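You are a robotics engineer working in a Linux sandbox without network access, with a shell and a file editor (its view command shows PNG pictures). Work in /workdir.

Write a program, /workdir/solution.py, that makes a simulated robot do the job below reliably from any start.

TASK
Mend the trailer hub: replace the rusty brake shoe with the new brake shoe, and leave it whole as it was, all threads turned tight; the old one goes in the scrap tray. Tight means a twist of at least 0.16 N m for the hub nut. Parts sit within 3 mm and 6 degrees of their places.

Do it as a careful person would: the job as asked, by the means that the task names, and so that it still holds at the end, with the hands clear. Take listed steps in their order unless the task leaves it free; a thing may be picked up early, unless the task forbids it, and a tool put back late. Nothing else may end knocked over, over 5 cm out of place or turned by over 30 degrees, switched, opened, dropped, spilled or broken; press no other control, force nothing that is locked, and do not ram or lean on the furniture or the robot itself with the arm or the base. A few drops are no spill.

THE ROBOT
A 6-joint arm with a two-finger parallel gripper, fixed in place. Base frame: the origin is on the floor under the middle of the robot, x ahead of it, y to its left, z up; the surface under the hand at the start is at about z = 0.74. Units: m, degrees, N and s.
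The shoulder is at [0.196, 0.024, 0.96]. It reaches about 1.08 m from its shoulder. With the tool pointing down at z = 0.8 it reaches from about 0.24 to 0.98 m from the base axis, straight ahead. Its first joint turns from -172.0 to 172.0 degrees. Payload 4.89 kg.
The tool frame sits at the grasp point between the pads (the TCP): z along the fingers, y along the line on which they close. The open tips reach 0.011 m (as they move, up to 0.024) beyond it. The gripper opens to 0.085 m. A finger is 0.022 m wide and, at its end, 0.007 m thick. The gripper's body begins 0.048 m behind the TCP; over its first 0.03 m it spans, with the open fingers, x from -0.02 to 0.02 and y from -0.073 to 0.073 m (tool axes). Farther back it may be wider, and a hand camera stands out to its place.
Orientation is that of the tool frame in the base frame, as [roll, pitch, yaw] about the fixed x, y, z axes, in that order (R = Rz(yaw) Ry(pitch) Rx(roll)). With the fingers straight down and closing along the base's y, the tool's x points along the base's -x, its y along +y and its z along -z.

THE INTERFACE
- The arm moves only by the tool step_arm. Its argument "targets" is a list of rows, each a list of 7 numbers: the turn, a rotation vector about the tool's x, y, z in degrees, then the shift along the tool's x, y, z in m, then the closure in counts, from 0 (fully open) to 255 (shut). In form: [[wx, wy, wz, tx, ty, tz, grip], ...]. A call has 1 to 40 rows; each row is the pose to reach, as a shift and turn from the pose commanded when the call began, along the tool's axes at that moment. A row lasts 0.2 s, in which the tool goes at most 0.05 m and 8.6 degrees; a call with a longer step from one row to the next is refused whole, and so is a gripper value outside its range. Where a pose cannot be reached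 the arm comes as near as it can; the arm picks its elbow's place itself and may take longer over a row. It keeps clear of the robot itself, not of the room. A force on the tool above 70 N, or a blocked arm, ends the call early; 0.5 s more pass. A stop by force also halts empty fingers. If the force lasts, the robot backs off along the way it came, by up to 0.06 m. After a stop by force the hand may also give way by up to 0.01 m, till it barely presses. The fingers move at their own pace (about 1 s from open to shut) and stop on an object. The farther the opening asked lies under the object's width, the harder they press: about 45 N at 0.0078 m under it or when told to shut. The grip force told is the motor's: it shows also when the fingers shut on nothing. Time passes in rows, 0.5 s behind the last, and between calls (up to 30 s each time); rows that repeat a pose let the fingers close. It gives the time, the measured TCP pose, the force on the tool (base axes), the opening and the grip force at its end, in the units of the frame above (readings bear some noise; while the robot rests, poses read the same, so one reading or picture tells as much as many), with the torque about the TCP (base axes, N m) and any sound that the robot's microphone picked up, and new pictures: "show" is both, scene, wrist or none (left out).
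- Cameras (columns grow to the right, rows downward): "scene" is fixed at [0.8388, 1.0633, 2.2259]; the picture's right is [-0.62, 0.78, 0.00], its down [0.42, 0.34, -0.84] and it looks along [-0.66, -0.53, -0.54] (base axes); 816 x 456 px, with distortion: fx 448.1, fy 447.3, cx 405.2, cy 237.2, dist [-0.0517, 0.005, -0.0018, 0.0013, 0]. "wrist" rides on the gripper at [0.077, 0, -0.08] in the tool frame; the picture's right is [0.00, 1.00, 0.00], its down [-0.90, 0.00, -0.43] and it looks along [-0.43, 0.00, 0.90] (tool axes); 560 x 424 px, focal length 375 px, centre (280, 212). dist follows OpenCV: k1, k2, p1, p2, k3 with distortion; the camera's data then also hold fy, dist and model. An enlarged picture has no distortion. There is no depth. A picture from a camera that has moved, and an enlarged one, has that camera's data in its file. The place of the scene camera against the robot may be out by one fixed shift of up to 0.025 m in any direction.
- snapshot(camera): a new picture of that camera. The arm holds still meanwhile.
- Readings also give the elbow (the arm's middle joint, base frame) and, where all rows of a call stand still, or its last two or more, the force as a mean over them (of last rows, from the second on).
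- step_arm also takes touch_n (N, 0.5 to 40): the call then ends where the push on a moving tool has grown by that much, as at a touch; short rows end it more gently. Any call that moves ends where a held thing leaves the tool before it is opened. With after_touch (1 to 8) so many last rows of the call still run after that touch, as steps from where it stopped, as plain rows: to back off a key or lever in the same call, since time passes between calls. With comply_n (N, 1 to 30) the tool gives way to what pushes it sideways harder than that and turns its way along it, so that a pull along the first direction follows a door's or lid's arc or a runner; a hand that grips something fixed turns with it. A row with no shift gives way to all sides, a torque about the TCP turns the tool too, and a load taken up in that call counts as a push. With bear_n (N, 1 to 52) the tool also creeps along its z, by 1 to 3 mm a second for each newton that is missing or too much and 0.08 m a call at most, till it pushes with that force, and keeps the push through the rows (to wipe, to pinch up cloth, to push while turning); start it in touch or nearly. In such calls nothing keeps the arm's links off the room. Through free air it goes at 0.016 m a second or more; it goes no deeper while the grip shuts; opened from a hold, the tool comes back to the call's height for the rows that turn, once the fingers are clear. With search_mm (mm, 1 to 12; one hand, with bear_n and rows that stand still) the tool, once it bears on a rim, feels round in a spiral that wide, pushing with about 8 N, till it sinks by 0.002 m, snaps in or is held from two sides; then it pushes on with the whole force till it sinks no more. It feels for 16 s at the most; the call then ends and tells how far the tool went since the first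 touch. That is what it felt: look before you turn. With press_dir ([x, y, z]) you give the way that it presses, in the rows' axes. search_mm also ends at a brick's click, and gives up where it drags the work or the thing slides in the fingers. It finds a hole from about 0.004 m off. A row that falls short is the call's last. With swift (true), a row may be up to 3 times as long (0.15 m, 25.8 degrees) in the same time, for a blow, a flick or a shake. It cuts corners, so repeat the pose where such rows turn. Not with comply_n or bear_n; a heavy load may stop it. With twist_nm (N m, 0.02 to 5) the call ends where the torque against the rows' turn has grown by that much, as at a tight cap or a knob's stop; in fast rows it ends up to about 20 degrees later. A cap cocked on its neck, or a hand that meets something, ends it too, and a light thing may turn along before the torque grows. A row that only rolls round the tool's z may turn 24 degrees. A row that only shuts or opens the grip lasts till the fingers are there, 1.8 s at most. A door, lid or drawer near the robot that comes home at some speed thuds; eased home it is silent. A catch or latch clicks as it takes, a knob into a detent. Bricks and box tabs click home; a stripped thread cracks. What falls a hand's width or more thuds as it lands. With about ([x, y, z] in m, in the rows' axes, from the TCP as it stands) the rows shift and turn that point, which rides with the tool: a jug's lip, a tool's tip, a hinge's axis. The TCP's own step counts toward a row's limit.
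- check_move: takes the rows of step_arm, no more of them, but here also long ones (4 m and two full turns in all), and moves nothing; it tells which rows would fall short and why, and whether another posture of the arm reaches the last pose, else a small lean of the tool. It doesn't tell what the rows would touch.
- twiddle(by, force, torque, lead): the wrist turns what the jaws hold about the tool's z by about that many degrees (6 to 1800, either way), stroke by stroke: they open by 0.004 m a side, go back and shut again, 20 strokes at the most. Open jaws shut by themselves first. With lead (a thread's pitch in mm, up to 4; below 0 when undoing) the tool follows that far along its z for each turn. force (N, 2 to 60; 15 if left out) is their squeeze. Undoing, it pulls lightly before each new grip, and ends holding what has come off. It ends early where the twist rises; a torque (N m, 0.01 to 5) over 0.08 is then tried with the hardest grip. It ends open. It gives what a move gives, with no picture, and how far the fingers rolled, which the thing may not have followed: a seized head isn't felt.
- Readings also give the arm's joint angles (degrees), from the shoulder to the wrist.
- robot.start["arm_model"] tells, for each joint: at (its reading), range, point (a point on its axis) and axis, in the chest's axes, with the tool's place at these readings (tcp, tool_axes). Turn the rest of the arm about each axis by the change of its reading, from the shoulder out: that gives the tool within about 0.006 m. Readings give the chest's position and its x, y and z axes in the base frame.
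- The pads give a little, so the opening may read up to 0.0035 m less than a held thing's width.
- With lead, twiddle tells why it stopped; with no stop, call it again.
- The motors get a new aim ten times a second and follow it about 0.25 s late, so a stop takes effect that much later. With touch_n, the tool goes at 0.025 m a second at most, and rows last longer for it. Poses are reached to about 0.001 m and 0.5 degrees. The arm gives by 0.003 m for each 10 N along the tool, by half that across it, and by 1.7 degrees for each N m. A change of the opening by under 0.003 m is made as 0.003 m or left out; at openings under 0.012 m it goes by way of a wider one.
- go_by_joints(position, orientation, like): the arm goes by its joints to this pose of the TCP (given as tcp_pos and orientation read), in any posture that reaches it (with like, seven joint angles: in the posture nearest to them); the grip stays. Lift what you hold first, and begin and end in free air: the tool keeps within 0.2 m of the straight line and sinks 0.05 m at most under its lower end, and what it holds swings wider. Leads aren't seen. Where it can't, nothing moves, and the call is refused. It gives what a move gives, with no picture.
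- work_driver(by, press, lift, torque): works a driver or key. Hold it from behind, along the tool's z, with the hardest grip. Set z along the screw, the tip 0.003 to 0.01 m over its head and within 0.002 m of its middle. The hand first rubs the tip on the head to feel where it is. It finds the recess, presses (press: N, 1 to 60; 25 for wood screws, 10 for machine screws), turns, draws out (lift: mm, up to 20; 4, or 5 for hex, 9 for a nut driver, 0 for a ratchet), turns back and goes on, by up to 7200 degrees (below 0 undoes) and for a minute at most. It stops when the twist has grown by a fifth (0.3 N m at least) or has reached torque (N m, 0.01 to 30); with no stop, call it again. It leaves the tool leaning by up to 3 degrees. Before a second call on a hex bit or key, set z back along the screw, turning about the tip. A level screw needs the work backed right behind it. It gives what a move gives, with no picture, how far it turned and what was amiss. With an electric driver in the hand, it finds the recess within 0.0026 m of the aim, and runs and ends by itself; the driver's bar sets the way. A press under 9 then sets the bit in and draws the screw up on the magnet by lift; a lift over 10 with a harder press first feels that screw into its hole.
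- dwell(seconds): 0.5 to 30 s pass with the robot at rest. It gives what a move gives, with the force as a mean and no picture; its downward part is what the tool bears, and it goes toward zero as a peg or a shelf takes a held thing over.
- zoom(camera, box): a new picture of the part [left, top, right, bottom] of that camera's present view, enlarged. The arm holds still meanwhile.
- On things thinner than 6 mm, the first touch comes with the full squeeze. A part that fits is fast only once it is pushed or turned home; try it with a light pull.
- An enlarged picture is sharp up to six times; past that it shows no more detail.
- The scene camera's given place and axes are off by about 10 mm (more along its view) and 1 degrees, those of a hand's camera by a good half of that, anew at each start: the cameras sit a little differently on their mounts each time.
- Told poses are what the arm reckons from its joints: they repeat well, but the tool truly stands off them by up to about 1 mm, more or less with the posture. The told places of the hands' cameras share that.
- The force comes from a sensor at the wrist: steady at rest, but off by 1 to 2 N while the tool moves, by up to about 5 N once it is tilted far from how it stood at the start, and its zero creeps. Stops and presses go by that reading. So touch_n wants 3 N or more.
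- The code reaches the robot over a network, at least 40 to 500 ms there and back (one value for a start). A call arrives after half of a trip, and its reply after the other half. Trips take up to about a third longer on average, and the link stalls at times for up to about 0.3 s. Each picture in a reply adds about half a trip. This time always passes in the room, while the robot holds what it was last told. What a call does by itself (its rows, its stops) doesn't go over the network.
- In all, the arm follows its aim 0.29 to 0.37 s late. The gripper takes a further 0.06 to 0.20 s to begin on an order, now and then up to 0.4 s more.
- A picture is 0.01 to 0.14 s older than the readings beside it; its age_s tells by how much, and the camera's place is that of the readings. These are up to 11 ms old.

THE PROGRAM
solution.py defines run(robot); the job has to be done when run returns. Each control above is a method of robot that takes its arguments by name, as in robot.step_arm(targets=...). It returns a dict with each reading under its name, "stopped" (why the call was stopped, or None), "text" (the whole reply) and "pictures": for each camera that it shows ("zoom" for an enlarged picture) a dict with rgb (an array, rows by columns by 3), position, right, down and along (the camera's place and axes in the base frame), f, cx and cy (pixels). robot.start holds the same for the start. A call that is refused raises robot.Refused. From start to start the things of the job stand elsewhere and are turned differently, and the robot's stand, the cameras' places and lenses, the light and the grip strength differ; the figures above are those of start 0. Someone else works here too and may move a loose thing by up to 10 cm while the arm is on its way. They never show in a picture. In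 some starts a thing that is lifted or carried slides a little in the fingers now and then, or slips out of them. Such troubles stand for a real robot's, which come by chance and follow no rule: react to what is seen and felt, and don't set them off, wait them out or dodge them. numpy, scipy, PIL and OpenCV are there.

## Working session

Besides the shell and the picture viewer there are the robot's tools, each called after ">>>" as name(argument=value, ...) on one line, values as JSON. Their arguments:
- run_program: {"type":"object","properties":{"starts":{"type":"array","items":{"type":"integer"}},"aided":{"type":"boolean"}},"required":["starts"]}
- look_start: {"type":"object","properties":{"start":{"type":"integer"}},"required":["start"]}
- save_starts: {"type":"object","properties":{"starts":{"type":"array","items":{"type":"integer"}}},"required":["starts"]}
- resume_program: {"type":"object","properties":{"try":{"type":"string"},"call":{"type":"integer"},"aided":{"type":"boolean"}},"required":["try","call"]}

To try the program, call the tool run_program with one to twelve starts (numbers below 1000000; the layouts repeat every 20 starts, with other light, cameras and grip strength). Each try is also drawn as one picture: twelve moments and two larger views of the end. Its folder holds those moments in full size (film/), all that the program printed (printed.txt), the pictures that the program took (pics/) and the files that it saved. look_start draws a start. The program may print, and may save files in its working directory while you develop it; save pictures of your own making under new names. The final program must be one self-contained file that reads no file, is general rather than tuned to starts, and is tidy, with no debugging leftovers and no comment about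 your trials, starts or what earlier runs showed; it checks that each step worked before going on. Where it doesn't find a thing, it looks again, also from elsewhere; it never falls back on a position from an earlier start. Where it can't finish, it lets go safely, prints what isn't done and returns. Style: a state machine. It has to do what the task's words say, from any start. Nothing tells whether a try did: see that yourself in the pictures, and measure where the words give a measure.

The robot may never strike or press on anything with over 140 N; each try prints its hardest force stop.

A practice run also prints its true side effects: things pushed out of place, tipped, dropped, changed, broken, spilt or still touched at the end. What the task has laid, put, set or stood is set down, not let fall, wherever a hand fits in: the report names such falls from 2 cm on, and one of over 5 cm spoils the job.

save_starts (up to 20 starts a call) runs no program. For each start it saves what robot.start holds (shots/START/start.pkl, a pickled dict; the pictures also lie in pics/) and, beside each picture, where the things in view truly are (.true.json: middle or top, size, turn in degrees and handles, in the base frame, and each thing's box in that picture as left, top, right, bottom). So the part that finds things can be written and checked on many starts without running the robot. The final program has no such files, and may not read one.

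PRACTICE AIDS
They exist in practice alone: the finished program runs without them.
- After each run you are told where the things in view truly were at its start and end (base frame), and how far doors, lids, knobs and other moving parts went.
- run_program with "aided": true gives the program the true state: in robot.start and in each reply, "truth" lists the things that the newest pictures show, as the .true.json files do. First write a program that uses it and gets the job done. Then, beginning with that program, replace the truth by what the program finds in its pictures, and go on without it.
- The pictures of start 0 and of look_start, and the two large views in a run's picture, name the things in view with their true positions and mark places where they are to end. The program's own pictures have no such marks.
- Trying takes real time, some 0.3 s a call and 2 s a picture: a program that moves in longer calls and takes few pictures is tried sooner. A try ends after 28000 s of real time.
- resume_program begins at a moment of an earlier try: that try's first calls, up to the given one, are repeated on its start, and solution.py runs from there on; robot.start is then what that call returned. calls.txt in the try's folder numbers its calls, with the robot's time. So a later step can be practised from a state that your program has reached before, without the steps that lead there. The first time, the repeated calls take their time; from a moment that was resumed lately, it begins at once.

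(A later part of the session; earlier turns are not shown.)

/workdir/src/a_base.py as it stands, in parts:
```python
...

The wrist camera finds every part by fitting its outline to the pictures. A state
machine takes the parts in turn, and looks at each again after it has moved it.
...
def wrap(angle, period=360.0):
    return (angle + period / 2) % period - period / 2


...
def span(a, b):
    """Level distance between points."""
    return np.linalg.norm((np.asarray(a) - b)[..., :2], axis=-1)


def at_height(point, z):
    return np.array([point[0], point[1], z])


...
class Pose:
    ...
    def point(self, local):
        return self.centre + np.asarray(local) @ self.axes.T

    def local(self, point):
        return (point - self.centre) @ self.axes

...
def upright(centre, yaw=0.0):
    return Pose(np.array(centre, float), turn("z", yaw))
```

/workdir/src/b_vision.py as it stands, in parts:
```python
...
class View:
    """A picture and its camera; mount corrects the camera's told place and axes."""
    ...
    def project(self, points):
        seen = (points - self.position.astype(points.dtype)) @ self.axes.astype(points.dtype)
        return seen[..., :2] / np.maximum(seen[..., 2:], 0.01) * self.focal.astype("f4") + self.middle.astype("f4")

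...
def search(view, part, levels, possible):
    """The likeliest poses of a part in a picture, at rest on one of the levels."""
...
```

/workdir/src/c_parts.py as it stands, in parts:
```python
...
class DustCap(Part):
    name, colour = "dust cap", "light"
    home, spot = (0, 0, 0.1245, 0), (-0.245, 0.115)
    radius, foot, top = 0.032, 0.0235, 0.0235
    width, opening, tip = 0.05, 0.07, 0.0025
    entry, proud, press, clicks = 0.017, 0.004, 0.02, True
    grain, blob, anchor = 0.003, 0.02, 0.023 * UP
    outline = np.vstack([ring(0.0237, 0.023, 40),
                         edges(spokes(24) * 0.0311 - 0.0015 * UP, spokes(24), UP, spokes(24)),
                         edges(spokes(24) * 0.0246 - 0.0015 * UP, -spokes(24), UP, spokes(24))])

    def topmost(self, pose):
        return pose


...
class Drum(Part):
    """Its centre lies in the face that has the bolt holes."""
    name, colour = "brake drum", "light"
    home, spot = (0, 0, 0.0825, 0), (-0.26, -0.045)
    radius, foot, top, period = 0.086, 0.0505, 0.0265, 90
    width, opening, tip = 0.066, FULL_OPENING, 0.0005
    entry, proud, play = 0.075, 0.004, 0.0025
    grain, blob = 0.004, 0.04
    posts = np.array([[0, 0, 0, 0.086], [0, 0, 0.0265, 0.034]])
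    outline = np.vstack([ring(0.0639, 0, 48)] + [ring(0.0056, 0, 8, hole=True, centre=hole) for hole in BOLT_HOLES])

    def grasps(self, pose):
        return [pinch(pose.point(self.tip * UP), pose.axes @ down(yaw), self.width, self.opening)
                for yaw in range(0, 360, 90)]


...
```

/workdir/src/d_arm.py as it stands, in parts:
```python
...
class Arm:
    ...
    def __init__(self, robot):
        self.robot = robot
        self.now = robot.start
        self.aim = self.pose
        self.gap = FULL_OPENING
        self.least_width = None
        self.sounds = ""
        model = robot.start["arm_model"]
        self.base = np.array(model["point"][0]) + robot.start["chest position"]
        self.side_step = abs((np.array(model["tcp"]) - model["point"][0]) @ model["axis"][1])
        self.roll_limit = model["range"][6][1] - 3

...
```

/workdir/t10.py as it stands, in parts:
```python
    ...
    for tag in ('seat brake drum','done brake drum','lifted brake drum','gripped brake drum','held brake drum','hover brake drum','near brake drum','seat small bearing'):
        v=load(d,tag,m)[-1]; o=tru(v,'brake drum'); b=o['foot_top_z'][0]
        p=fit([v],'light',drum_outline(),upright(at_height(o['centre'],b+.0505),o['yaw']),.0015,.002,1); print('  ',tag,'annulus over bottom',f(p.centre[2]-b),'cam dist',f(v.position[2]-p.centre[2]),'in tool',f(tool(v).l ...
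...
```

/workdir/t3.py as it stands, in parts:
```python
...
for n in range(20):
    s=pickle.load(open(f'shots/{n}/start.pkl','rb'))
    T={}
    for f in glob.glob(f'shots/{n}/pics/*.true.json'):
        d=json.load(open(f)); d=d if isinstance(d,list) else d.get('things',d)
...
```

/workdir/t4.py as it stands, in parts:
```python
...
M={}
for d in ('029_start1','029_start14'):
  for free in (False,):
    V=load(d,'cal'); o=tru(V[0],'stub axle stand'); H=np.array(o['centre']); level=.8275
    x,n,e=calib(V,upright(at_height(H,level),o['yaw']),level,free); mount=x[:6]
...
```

View /workdir/m.png

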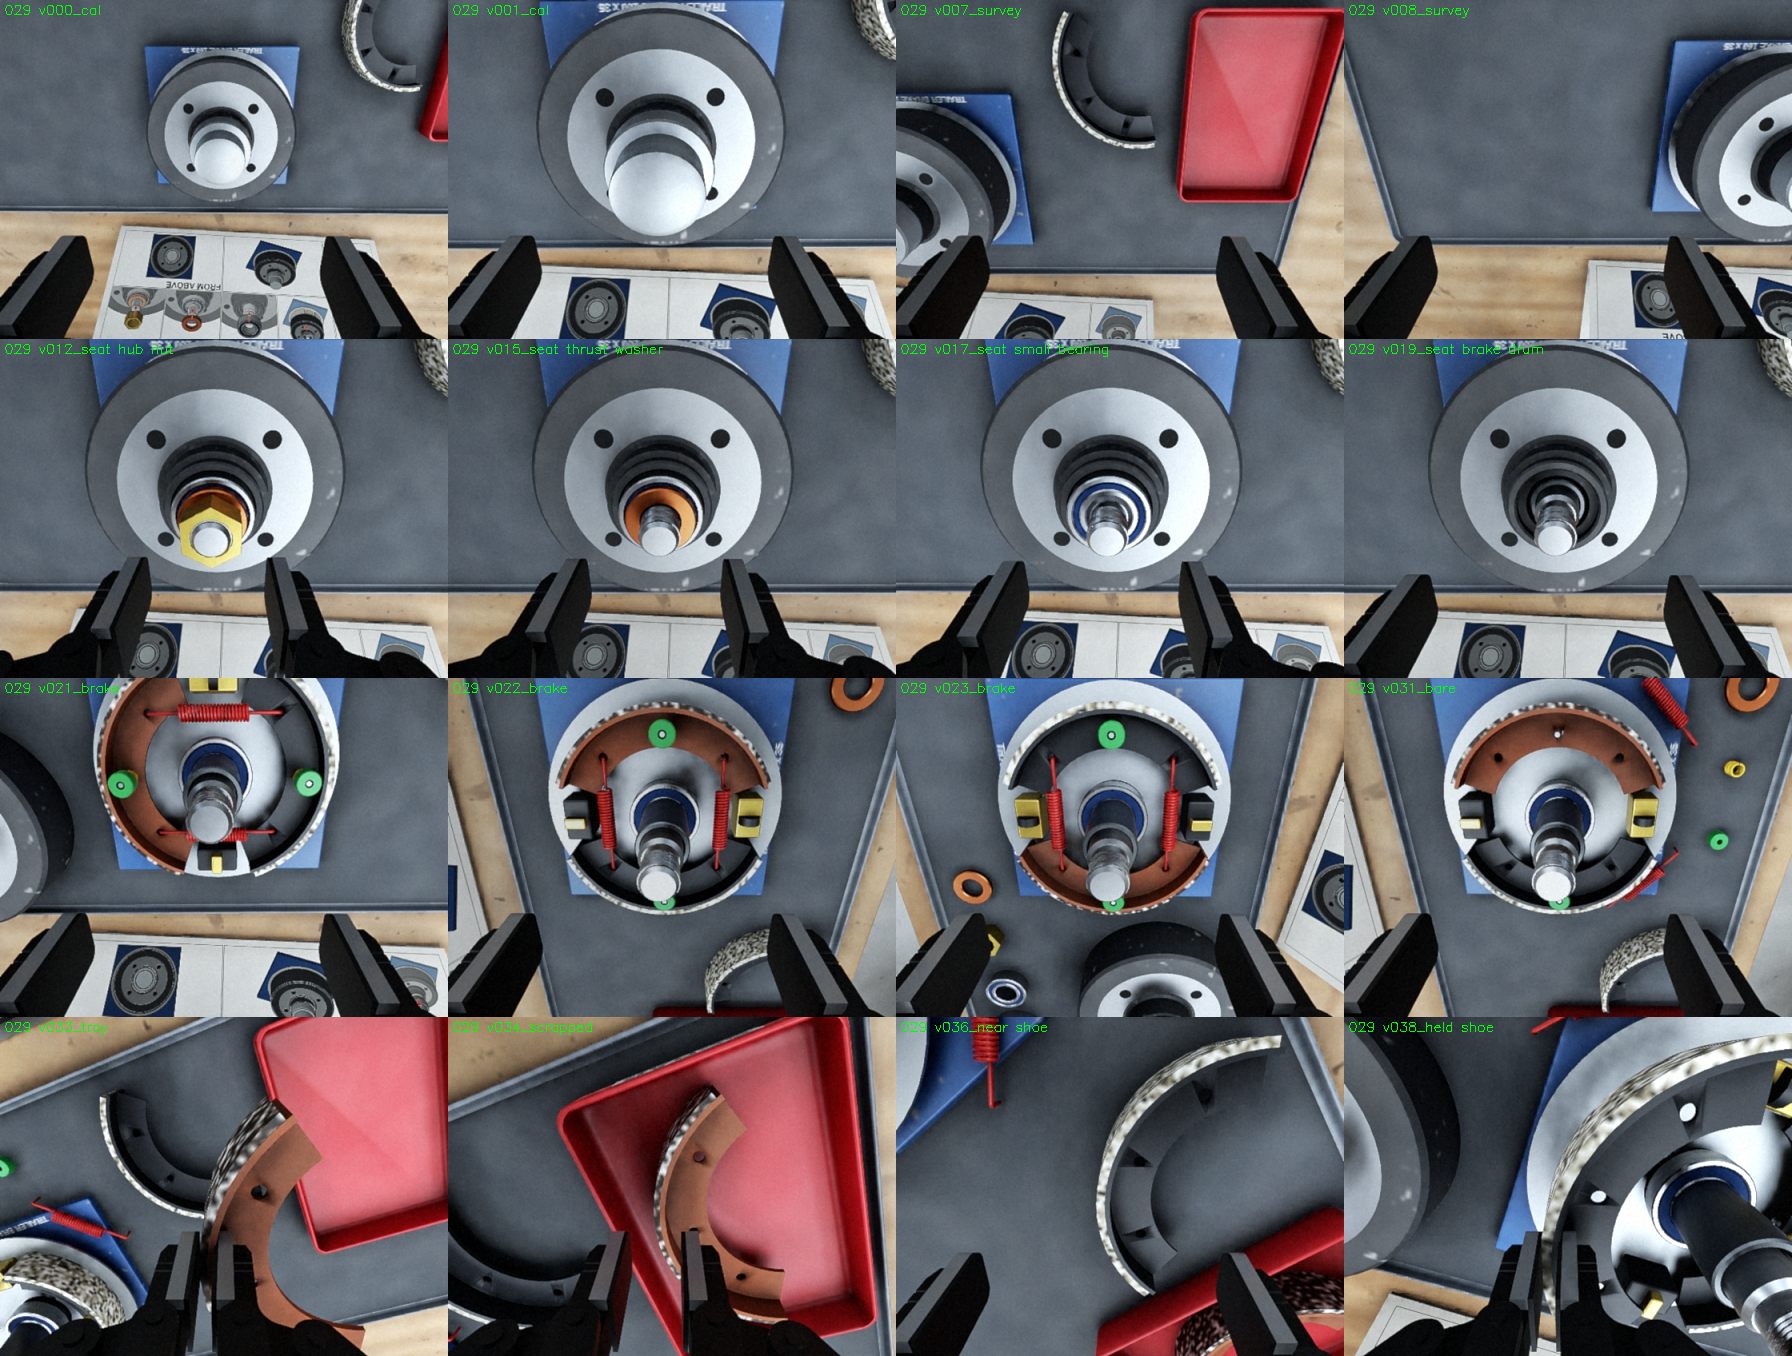

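```bash
cd /workdir && cat > u0.py <<'EOF'
import pickle,glob,time,json
exec(''.join(open(f).read() for f in sorted(glob.glob('src/[a-d]*.py'))))
def load(d,pat,mount=np.zeros(6)):
    out=[]
    for f in sorted(glob.glob(f'runs/{d}/v*_{pat}.pkl')):
        p,l,t=pickle.load(open(f,'rb')); v=View(p,mount); v.truth=t; v.now=l; v.name=f; out.append(v)
    return out
def tru(v,name,near=None):
    near=v.now['tcp_pos'] if near is None else near
    o=[o for o in v.truth if o['name']==name]
    return min(o,key=lambda o:np.linalg.norm(np.array(o['centre'])-near)) if o else None
def draw(v,o,p,sc=1,im=None):
    if im is None: im=cv2.resize(v.picture['rgb'][:,:,::-1],None,fx=sc,fy=sc,interpolation=cv2.INTER_CUBIC)
    ray=p.local(v.position)-o[:,:3]
    a,b=(ray*o[:,6:9]).sum(1)>0,(ray*o[:,9:12]).sum(1)>0; live=np.where(o[:,12]>0,a^b,a&b)
    for q in (v.project(p.point(o[live,:3]))+.5)*sc-.5: cv2.circle(im,(int(q[0]*16),int(q[1]*16)),20,(0,255,0),-1,16,4)
    return im
def sheet(ims,cols,name='m.png',sc=1):
    ims=[cv2.resize(i,None,fx=sc,fy=sc,interpolation=cv2.INTER_AREA) for i in ims]
    while len(ims)%cols: ims.append(ims[0]*0)
    cv2.imwrite(name,np.vstack([np.hstack(ims[i:i+cols]) for i in range(0,len(ims),cols)]))
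M=pickle.load(open('mounts.pkl','rb'))
EOF
cat > u1.py <<'EOF'
from u0 import *
ims=[]
for n in range(20):
    s=pickle.load(open(f'shots/{n}/start.pkl','rb'))
    T={o['name']:o for f in glob.glob(f'shots/{n}/pics/*.true.json') for o in json.load(open(f))['things']}
    v=View(s['pictures']['wrist']); d=Drum(); t=time.time()
    R=search(v,d,[.745+.032],lambda p,l:span(p,v.position)<.7)
    H=np.array(T['brake drum']['centre']); px=v.project(at_height(H,.8275))
    print(n,T['brake pan']['foot_top_z'],np.round(s['tcp_pos'],2),H,'px',px.round(0),'%.1fs'%(time.time()-t),[(round(float(span(r.centre,H)),3),round(r.match,2),round(r.score,2)) for r in R[:1]+R[4:5]],round(wrap(R[0].yaw-T['stub axle stand']['yaw'],90)))
    ims.append(draw(v,d.outline,R[0]))
sheet(ims,5,sc=.6)
print(s.keys()); print(s['arm_model'])
EOF
python u1.py | sed 's/np.float..//g'
```

```text
0 [0.74, 0.753] [ 0.29 -0.53  1.11] [ 0.27  -0.67   0.815] px [131.  99.] 0.8s [(0.005, (0.9), (0.62)), (0.051, (0.39), (0.18))] 0
1 [0.74, 0.753] [ 0.52 -0.17  1.11] [ 0.665 -0.283  0.815] px [177. 249.] 0.7s [(0.005, (0.86), (0.54)), (0.019, (0.42), (0.18))] 0Traceback (most recent call last):
  File "/workdir/u1.py", line 9, in <module>
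    print(n,T['brake pan']['foot_top_z'],np.round(s['tcp_pos'],2),H,'px',px.round(0),'%.1fs'%(time.time()-t),[(round(float(span(r.centre,H)),3),round(r.match,2),round(r.score,2)) for r in R[:1]+R[4:5]],round(wrap(R[0].yaw-T['stub axle stand']['yaw'],90)))
            ~^^^^^^^^^^^^^
KeyError: 'brake pan'
```

View /workdir/m.png

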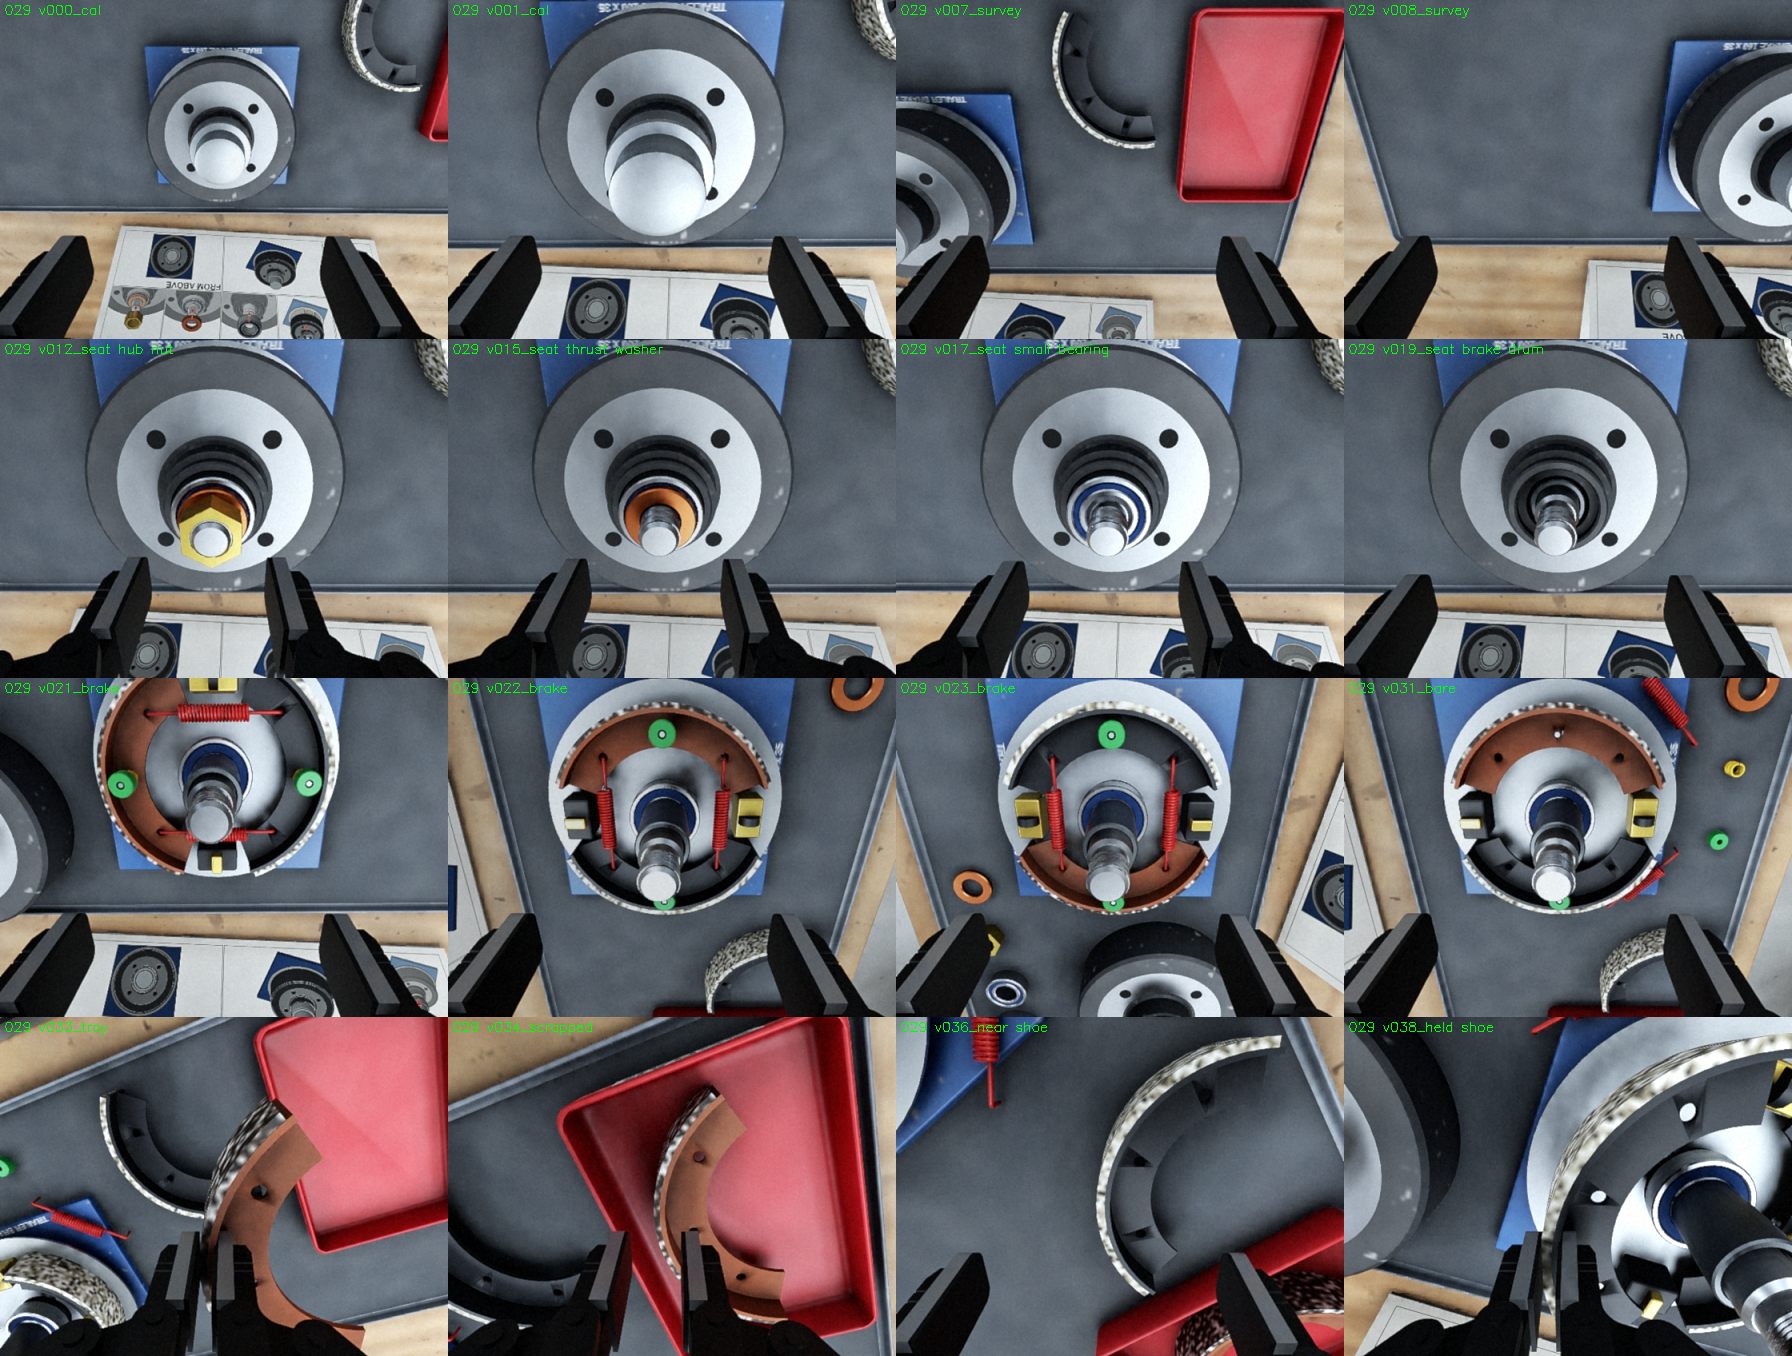

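```bash
cd /workdir && cat > u1.py <<'EOF'
from u0 import *
ims=[]
for n in range(20):
    s=pickle.load(open(f'shots/{n}/start.pkl','rb'))
    T={o['name']:o for f in glob.glob(f'shots/{n}/pics/*.true.json') for o in json.load(open(f))['things']}
    v=View(s['pictures']['wrist']); d=Drum(); t=time.time()
    R=search(v,d,[.745+.032],lambda p,l:span(p,v.position)<.7)
    o=T.get('brake drum',T.get('stub axle stand',T.get('dust cap',{'centre':[0,0,0],'yaw':0})))
    H=np.array(o['centre']); px=v.project(at_height(H,.8275))
    print(n,np.round(s['tcp_pos'],2),H,'px',px.round(0),'%.1fs'%(time.time()-t),[(round(float(span(r.centre,H)),3),round(r.match,2),round(r.score,2)) for r in R[:1]+R[4:5]],round(wrap(R[0].yaw-o['yaw'],90)))
    ims.append(draw(v,d.outline,R[0]))
sheet(ims,5,sc=.6)
print(s.keys()); print(s['arm_model'])
EOF
python u1.py | sed 's/np.float..//g'
```

```text
0 [ 0.29 -0.53  1.11] [ 0.27  -0.67   0.815] px [131.  99.] 0.8s [(0.005, (0.9), (0.62)), (0.051, (0.39), (0.18))] 0
1 [ 0.52 -0.17  1.11] [ 0.665 -0.283  0.815] px [177. 249.] 0.7s [(0.005, (0.86), (0.54)), (0.019, (0.42), (0.18))] 0
2 [0.5  0.14 1.13] [ 0.735 -0.212  0.815] px [  7. 302.] 0.7s [(0.034, (0.5), (0.29)), (0.049, (0.3), (0.14))] 0
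3 [ 0.4  -0.51  1.11] [ 0.736 -0.353  0.815] px [394. 377.] 0.7s [(0.049, (0.42), (0.18)), (0.075, (0.51), (0.17))] 17
4 [ 0.56 -0.03  1.08] [ 0.7   -0.247  0.815] px [ 66. 264.] 0.7s [(0.004, (0.62), (0.38)), (0.081, (0.35), (0.18))] 0
5 [ 0.44 -0.41  1.07] [ 0.594 -0.283  0.815] px [404. 276.] 0.7s [(0.01, (0.46), (0.21)), (0.017, (0.45), (0.18))] 20
6 [ 0.59 -0.1   1.13] [ 0.735 -0.212  0.815] px [186. 246.] 0.8s [(0.005, (0.85), (0.55)), (0.014, (0.41), (0.2))] 0
7 [ 0.23 -0.42  1.09] [ 0.665 -0.353  0.815] px [326. 436.] 0.7s [(0.202, (0.38), (0.14)), (0.21, (0.24), (0.11))] 0
8 [0.43 0.12 1.18] [ 0.806 -0.283  0.815] px [ 19. 356.] 0.7s [(0.454, (0.3), (0.13)), (0.26, (0.3), (0.11))] -43
9 [ 0.43 -0.32  1.11] [ 0.736 -0.283  0.815] px [306. 356.] 0.7s [(0.072, (0.39), (0.16)), (0.204, (0.32), (0.14))] 3
10 [ 0.56 -0.2   1.15] [ 0.771 -0.318  0.815] px [184. 280.] 0.8s [(0.003, (0.82), (0.56)), (0.059, (0.5), (0.21))] 0
11 [ 0.49 -0.28  1.16] [ 0.27  -0.62   0.815] px [-124. -149.] 0.7s [(0.437, (0.28), (0.12)), (0.48, (0.19), (0.1))] -38
12 [ 0.34 -0.32  1.15] [ 0.665 -0.283  0.815] px [307. 343.] 0.7s [(0.041, (0.46), (0.18)), (0.022, (0.42), (0.17))] 26
13 [ 0.53 -0.17  1.1 ] [ 0.736 -0.424  0.815] px [ 66. 302.] 0.7s [(0.199, (0.3), (0.17)), (0.424, (0.24), (0.13))] -29
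14 [0.52 0.05 1.12] [ 0.665 -0.424  0.815] px [-138.  253.] 0.7s [(0.213, (0.26), (0.12)), (0.478, (0.26), (0.11))] 42
15 [ 0.48 -0.12  1.08] [ 0.806 -0.353  0.815] px [ 92. 387.] 0.7s [(0.099, (0.36), (0.19)), (0.102, (0.38), (0.19))] -5
16 [ 0.55 -0.11  1.13] [0.62  0.17  0.815] px [539. 179.] 0.8s [(0.343, (0.6), (0.21)), (0.181, (0.44), (0.17))] -1
17 [ 0.11 -0.42  1.09] [ 0.22  -0.77   0.815] px [-56. 237.] 0.7s [(0.655, (0.22), (0.1)), (0.456, (0.19), (0.08))] -15
18 [0.46 0.16 1.16] [ 0.735 -0.354  0.815] px [-90. 315.] 0.8s [(0.474, (0.3), (0.12)), (0.477, (0.31), (0.12))] -39
19 [ 0.28 -0.39  1.1 ] [ 0.735 -0.354  0.815] px [302. 439.] 0.7s [(0.387, (0.28), (0.11)), (0.388, (0.15), (0.1))] -29
dict_keys(['stopped', 'text', 't', 'tcp_pos', 'orientation', 'force', 'wrist_torque', 'grip_width', 'gripper_force', 'joint angles', 'elbow', 'chest position', 'chest axes', 'pictures', 'arm_model'])
{'at': [-78.25, -9.03, 0.0, 104.92, 95.89, 89.95, -78.32], 'range': [[-170.0, 170.0], [-95.0, 112.0], [0.0, 0.0], [2.0, 164.0], [-66.0, 273.0], [-170.0, 170.0], [-175.0, 175.0]], 'point': [[0.06, 0.0, 0.0], [0.1951, 0.0281, 0.0], [0.1951, 0.0281, 0.0], [0.0533, 0.0668, 0.4197], [0.1327, -0.315, 0.3795], [0.257, -0.2891, 0.3795], [0.2775, -0.387, 0.2795]], 'axis': [[0.0, 0.0, 1.0], [0.979, 0.2037, 0.0], [0.0, 0.0, 0.0], [0.979, 0.2037, 0.0], [-0.979, -0.2037, 0.0], [-0.2037, 0.979, -0.0001], [0.0009, 0.0001, -1.0]], 'slides': [False, False, False, False, False, False, False], 'tcp': [0.2776, -0.387, 0.1375], 'tool_axes': [[-1.0, -0.0013, -0.0009], [-0.0013, 1.0, 0.0001], [0.0009, 0.0001, -1.0]]}
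```

```bash
cd /workdir && cat runs/030_start0/printed.txt | cut -c1-250 | head -50; echo ----; cat runs/031_start0/printed.txt | cut -c1-250 | head -70; tail -30 runs/031_start0/solution.py
```

```text
first [ 0.   0.  -0.3] [-0.  -0.3 -0.1] 3.1
dwell [0. 0. 0.] [-0.1 -0.3  0. ] 4.7
big [-0.1  0.3  0.1] [ 0.2 -0.  -0. ] 6.6
big [ 0.  -0.3  0.1] [ 0.2 -0.1 -0. ] 8.5
big [ 0.6 -0.5 -0.3] [0.2 0.1 0. ] 10.4
big [-0.3 -0.1  0. ] [ 0.2 -0.1 -0. ] 12.7
big [-0.1 -0.5 -0.3] [ 0.1  0.  -0. ] 15.0
still [ 0.  -0.5 -0.1] [ 0.2  0.  -0. ] 16.6
still [ 0.  -0.5 -0.1] [ 0.2  0.  -0. ] 18.1
vert [ 0.1 -0.5  0. ] [ 0.2  0.  -0. ] 20.8
vert [-0.2 -0.1 -0.5] [ 0.2  0.  -0. ] 23.7
vert [-0.1 -0.2  0.1] [ 0.2  0.  -0. ] 26.4
vert [ 0.  -0.2 -0.3] [ 0.2  0.  -0. ] 29.1
vert [ 0.  -0.5 -0.3] [ 0.2  0.  -0. ] 31.8
verthold [ 0.2 -0.5  0.3] [ 0.2  0.  -0. ] 35.1
verthold [ 0.1 -0.3  0.4] [ 0.2  0.  -0. ] 38.4
verthold [ 0.1 -0.4 -0.3] [ 0.2  0.  -0. ] 41.7
verthold [ 0.1 -0.5  0. ] [ 0.2  0.  -0. ] 45.0
x+.2 [-0.1 -0.5  0.1] [ 0.2  0.  -0. ] 46.0
x+.2 [-0.3 -0.5  0.1] [ 0.2  0.  -0. ] 46.9
x+.2 [-0.5 -0.5  0.1] [ 0.2  0.  -0. ] 47.9
x+.2 [-0.2  0.1  0.1] [ 0.1  0.  -0. ] 48.8
x+.2 [-0.4  0.1  0.2] [ 0.2  0.  -0. ] 49.8
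x+.2 [-0.6  0.1  0.1] [ 0.2  0.  -0. ] 50.8
x+.2 [-0.8  0.1  0.1] [ 0.2  0.  -0. ] 51.7
x+.2 [-0.1 -0.4  0.3] [ 0.2  0.  -0. ] 52.7
x+.2 [-0.3 -0.4  0.2] [ 0.2  0.  -0. ] 53.6
x+.2 [-0.6 -0.4  0.3] [ 0.2  0.  -0. ] 54.6
z-1 [0.2 0.3 0.1] [ 0.2  0.  -0. ] 55.5
z-1 [0.1 0.2 0.1] [ 0.2  0.  -0. ] 56.5
z-1 [0.4 0.2 0.1] [ 0.2  0.  -0. ] 57.4
z-1 [-0.4 -0.5  0.1] [ 0.1  0.  -0. ] 58.4
z-1 [0.4 0.1 0.1] [ 0.1  0.  -0. ] 59.3
z-1 [-0.3 -0.3  0.1] [ 0.1  0.  -0. ] 60.3
z-1 [0.3 0.1 0. ] [ 0.1  0.  -0. ] 61.2
z-1 [-0.4 -0.3  0.1] [ 0.1  0.  -0. ] 62.2
y+.5 [ 0.2 -0.4  0.2] [ 0.1  0.  -0. ] 63.5
y+.5 [-0.2 -0.2  0. ] [ 0.1  0.  -0. ] 64.9
y+.5 [-0.2 -0.6 -0.1] [ 0.1  0.  -0. ] 66.2
y+.5 [-0.2 -0.1  0.2] [ 0.1  0.  -0. ] 67.6
y+.5 [-0.2 -0.6  0.2] [ 0.1  0.  -0. ] 69.0
y+.5 [0.  0.1 0. ] [ 0.1  0.  -0. ] 70.4
----
[ 0.2003 -0.6952  0.8257]
    stopped in row 6: the force on the tool changed by as much as was asked; the commanded pose now lies on the row's line, as far along as the tool got
{'comply_n': 2, 'touch_n': 6} (0.0012, 0) [ 1.6 -0.2 24.2] [180.0, -0.3, 109.7] [-0.4, 0.8, -2.4] t 455.2
 brake shoe [0.224, -0.67, 0.818] 179.0 2 [0.799, 0.837]
    stopped in row 6: the force on the tool changed by as much as was asked; the commanded pose now lies on the row's line, as far along as the tool got
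{'comply_n': 2, 'touch_n': 6} (0, 0.0015) [-0.3  0.2 23. ] [179.9, -0.3, 109.7] [-0.1, -0.4, -2.1] t 459.0
 brake shoe [0.223, -0.669, 0.817] 179.0 2 [0.798, 0.835]
{'comply_n': 2, 'touch_n': 6} (-0.0015, -0.001) [-1.5 -1.2  2.1] [-179.5, 0.5, 110.3] [0.1, 1.3, -2.2] t 463.9
 brake shoe [0.221, -0.671, 0.795] 179.0 2 [0.775, 0.815]
{'comply_n': 1.5} (0.0012, 0) [ 0.5 -2.8  5.8] [179.0, -1.1, 110.1] [-3.1, -2.4, 3.5] t 469.3
 brake shoe [0.223, -0.67, 0.807] 180.0 12 [0.775, 0.84]
{'comply_n': 1.5} (0, 0.0015) [ 0.2  1.2 13.5] [178.1, -1.9, 110.0] [-0.9, -2.2, 28.3] t 474.7
 brake shoe [0.223, -0.665, 0.819] 179.0 19 [0.779, 0.86]
{'comply_n': 1.5} (-0.0015, -0.001) [-1.7 -1.2 -8.6] [177.6, -1.5, 109.9] [1.4, -2.9, 5.9] t 479.9
 brake shoe [0.222, -0.669, 0.793] 179.0 2 [0.774, 0.811]
    stopped in row 7: the force on the tool changed by as much as was asked; the commanded pose now lies on the row's line, as far along as the tool got
{'touch_n': 6} (0.0012, 0) [ 1.5  2.2 17.6] [179.9, -0.9, 110.0] [-0.5, -0.2, 0.1] t 484.7
 brake shoe [0.224, -0.667, 0.818] 179.0 0 [0.801, 0.834]
    stopped in row 8: the force on the tool changed by as much as was asked; the commanded pose now lies on the row's line, as far along as the tool got
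{'touch_n': 6} (0, 0.0015) [-0.6  1.9 17.8] [179.8, 0.1, 110.0] [0.9, 0.9, -2.1] t 489.2
 brake shoe [0.222, -0.667, 0.818] 179.0 1 [0.8, 0.836]
{'touch_n': 6} (-0.0015, -0.001) [-0.9 -1.1  1.4] [179.8, 0.1, 110.0] [0.8, 0.3, -1.8] t 494.3
 brake shoe [0.222, -0.67, 0.801] 179.0 1 [0.783, 0.82]
    return np.array(P)-al*dist-R@np.array([.0774,0,-.08]),R
def fine(a,p,R=None,tol=.0003,n=4):
    """Goes to p and takes out the error of the reading."""
    p=np.array(p,float); a.go(p,R)
    for k in range(n):
        e=p-np.array(a.last['tcp_pos'])
        if np.linalg.norm(e[:2])<tol: break
        a.go(a.p+e*[1,1,0])
    return e
def pol(r,deg): return np.array([r*np.cos(np.radians(deg)),r*np.sin(np.radians(deg)),0])
def tr(a,name,tag=''):
    t=a.r.snapshot(camera='wrist')['truth']
    o=[o for o in t if name==o['name']]
    if not o: print(tag,name,'not seen'); return
    o=min(o,key=lambda o:np.linalg.norm(np.array(o['centre'])-a.p))
    print(tag,name,o['centre'],o['yaw'],o['tilt'],o['foot_top_z']); return o
def brief(a,tag):
    l=a.last; print(tag,l['tcp_pos'],'F',l['force'],'w',l['grip_width'],'|',(l['stopped'] or '')[:60],[x for x in l['text'].split('\n') if x.startswith(('heard','it ','the '))])
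Arm.rep=lambda s,tag='':brief(s,tag)
def run(robot):
    a=Arm(robot); a.grip=255
    P=a.p.copy(); R=down(110); print(P); t0=a.last['t']
    for kw in (dict(comply_n=2,touch_n=6),dict(comply_n=1.5),dict(touch_n=6)):
      for off in ((.0012,0),(0,.0015),(-.0015,-.001)):
        a.go([*a.p[:2],P[2]+.032],step=.01); a.go(P+[*off,.032],R)
        try: a.go(P+[*off,.002],step=.003,**kw)
        except Exception as e: print('ERR',e); break
        a.sync(); l=a.last
        print(kw,off,((a.p-P)*1000).round(1),l['orientation'],l['force'],'t',l['t']); tr(a,'brake shoe')
Arm.rep=lambda s,t='':print('   ',s.last['stopped'])
```

```bash
cd /workdir && cat > u2.py <<'EOF'
from u0 import *
for n in range(20):
    s=pickle.load(open(f'shots/{n}/start.pkl','rb'))
    T={o['name']:o for f in glob.glob(f'shots/{n}/pics/*.true.json') for o in json.load(open(f))['things']}
    base=np.array(s['arm_model']['point'][0])+s['chest position']
    o=T.get('brake drum',T.get('stub axle stand',T.get('dust cap'))); 
    if o is None: print(n,'-'); continue
    hub=upright(o['centre'],o['yaw']+180)
    print(n,base.round(2),'hub %.2f'%span(hub.centre,base),'tray %.3f'%span(hub.point([.335,.075,0]),base),'base in hub',hub.local(base).round(2)[:2], 'chest',np.round(s['chest axes'][0],2))
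d='029_start1'; m,c,y=M[d]; hub=upright(at_height(c,.745),y); print(y)
ims=[]
for v in load(d,'brake',m):
    im=cv2.resize(v.picture['rgb'][:,:,::-1],None,fx=1.5,fy=1.5)
    for h,col in ((.05,(0,255,0)),(.06,(0,255,255)),(.07,(255,0,255))):
        for s in (-1,1):
            q=(v.project(hub.point([0,s*.062,h]))+.5)*1.5; cv2.circle(im,(int(q[0]),int(q[1])),2,col,-1)
    ims.append(im[:450,150:690])
sheet(ims,3)
EOF
python u2.py
```

```text
0 [0.06 0.   0.96] hub 0.70 tray 0.807 base in hub [-0.21  0.67] chest [1. 0. 0.]
1 [ 0.06 -0.    0.96] hub 0.67 tray 0.789 base in hub [-0.23  0.63] chest [1. 0. 0.]
2 [0.06 0.   0.96] hub 0.71 tray 0.862 base in hub [-0.33  0.63] chest [1. 0. 0.]
3 [ 0.06 -0.    0.96] hub 0.76 tray 0.862 base in hub [-0.23  0.73] chest [1. 0. 0.]
4 [0.06 0.   0.96] hub 0.69 tray 0.825 base in hub [-0.28  0.63] chest [1. 0. 0.]
5 [0.06 0.   0.96] hub 0.60 tray 0.718 base in hub [-0.18  0.58] chest [1. 0. 0.]
6 [ 0.06 -0.    0.96] hub 0.71 tray 0.862 base in hub [-0.33  0.63] chest [1. 0. 0.]
7 [0.06 0.   0.96] hub 0.70 tray 0.791 base in hub [-0.18  0.68] chest [1. 0. 0.]
8 [ 0.06 -0.    0.96] hub 0.80 tray 0.930 base in hub [-0.33  0.73] chest [1. 0. 0.]
9 [0.06 0.   0.96] hub 0.73 tray 0.860 base in hub [-0.28  0.68] chest [1. 0. 0.]
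10 [ 0.06 -0.    0.96] hub 0.78 tray 0.895 base in hub [-0.28  0.73] chest [1. 0. 0.]
11 [ 0.06 -0.    0.96] hub 0.65 tray 0.771 base in hub [-0.21  0.62] chest [1. 0. 0.]
12 [0.06 0.   0.96] hub 0.67 tray 0.789 base in hub [-0.23  0.63] chest [1. 0. 0.]
13 [ 0.06 -0.    0.96] hub 0.80 tray 0.870 base in hub [-0.18  0.78] chest [1. 0. 0.]
14 [ 0.06 -0.    0.96] hub 0.74 tray 0.800 base in hub [-0.13  0.73] chest [1. 0. 0.]
15 [0.06 0.   0.96] hub 0.83 tray 0.932 base in hub [-0.28  0.78] chest [1. 0. 0.]
16 [0.06 0.   0.96] hub 0.59 tray 0.700 base in hub [-0.17  0.56] chest [1. 0. 0.]
17 [0.06 0.   0.96] hub 0.79 tray 0.853 base in hub [-0.16  0.77] chest [1. 0. 0.]
18 [0.06 0.   0.96] hub 0.76 tray 0.861 base in hub [-0.23  0.73] chest [1. 0. 0.]
19 [ 0.06 -0.    0.96] hub 0.76 tray 0.861 base in hub [-0.23  0.73] chest [1. 0. 0.]
-135.05429732033625
```

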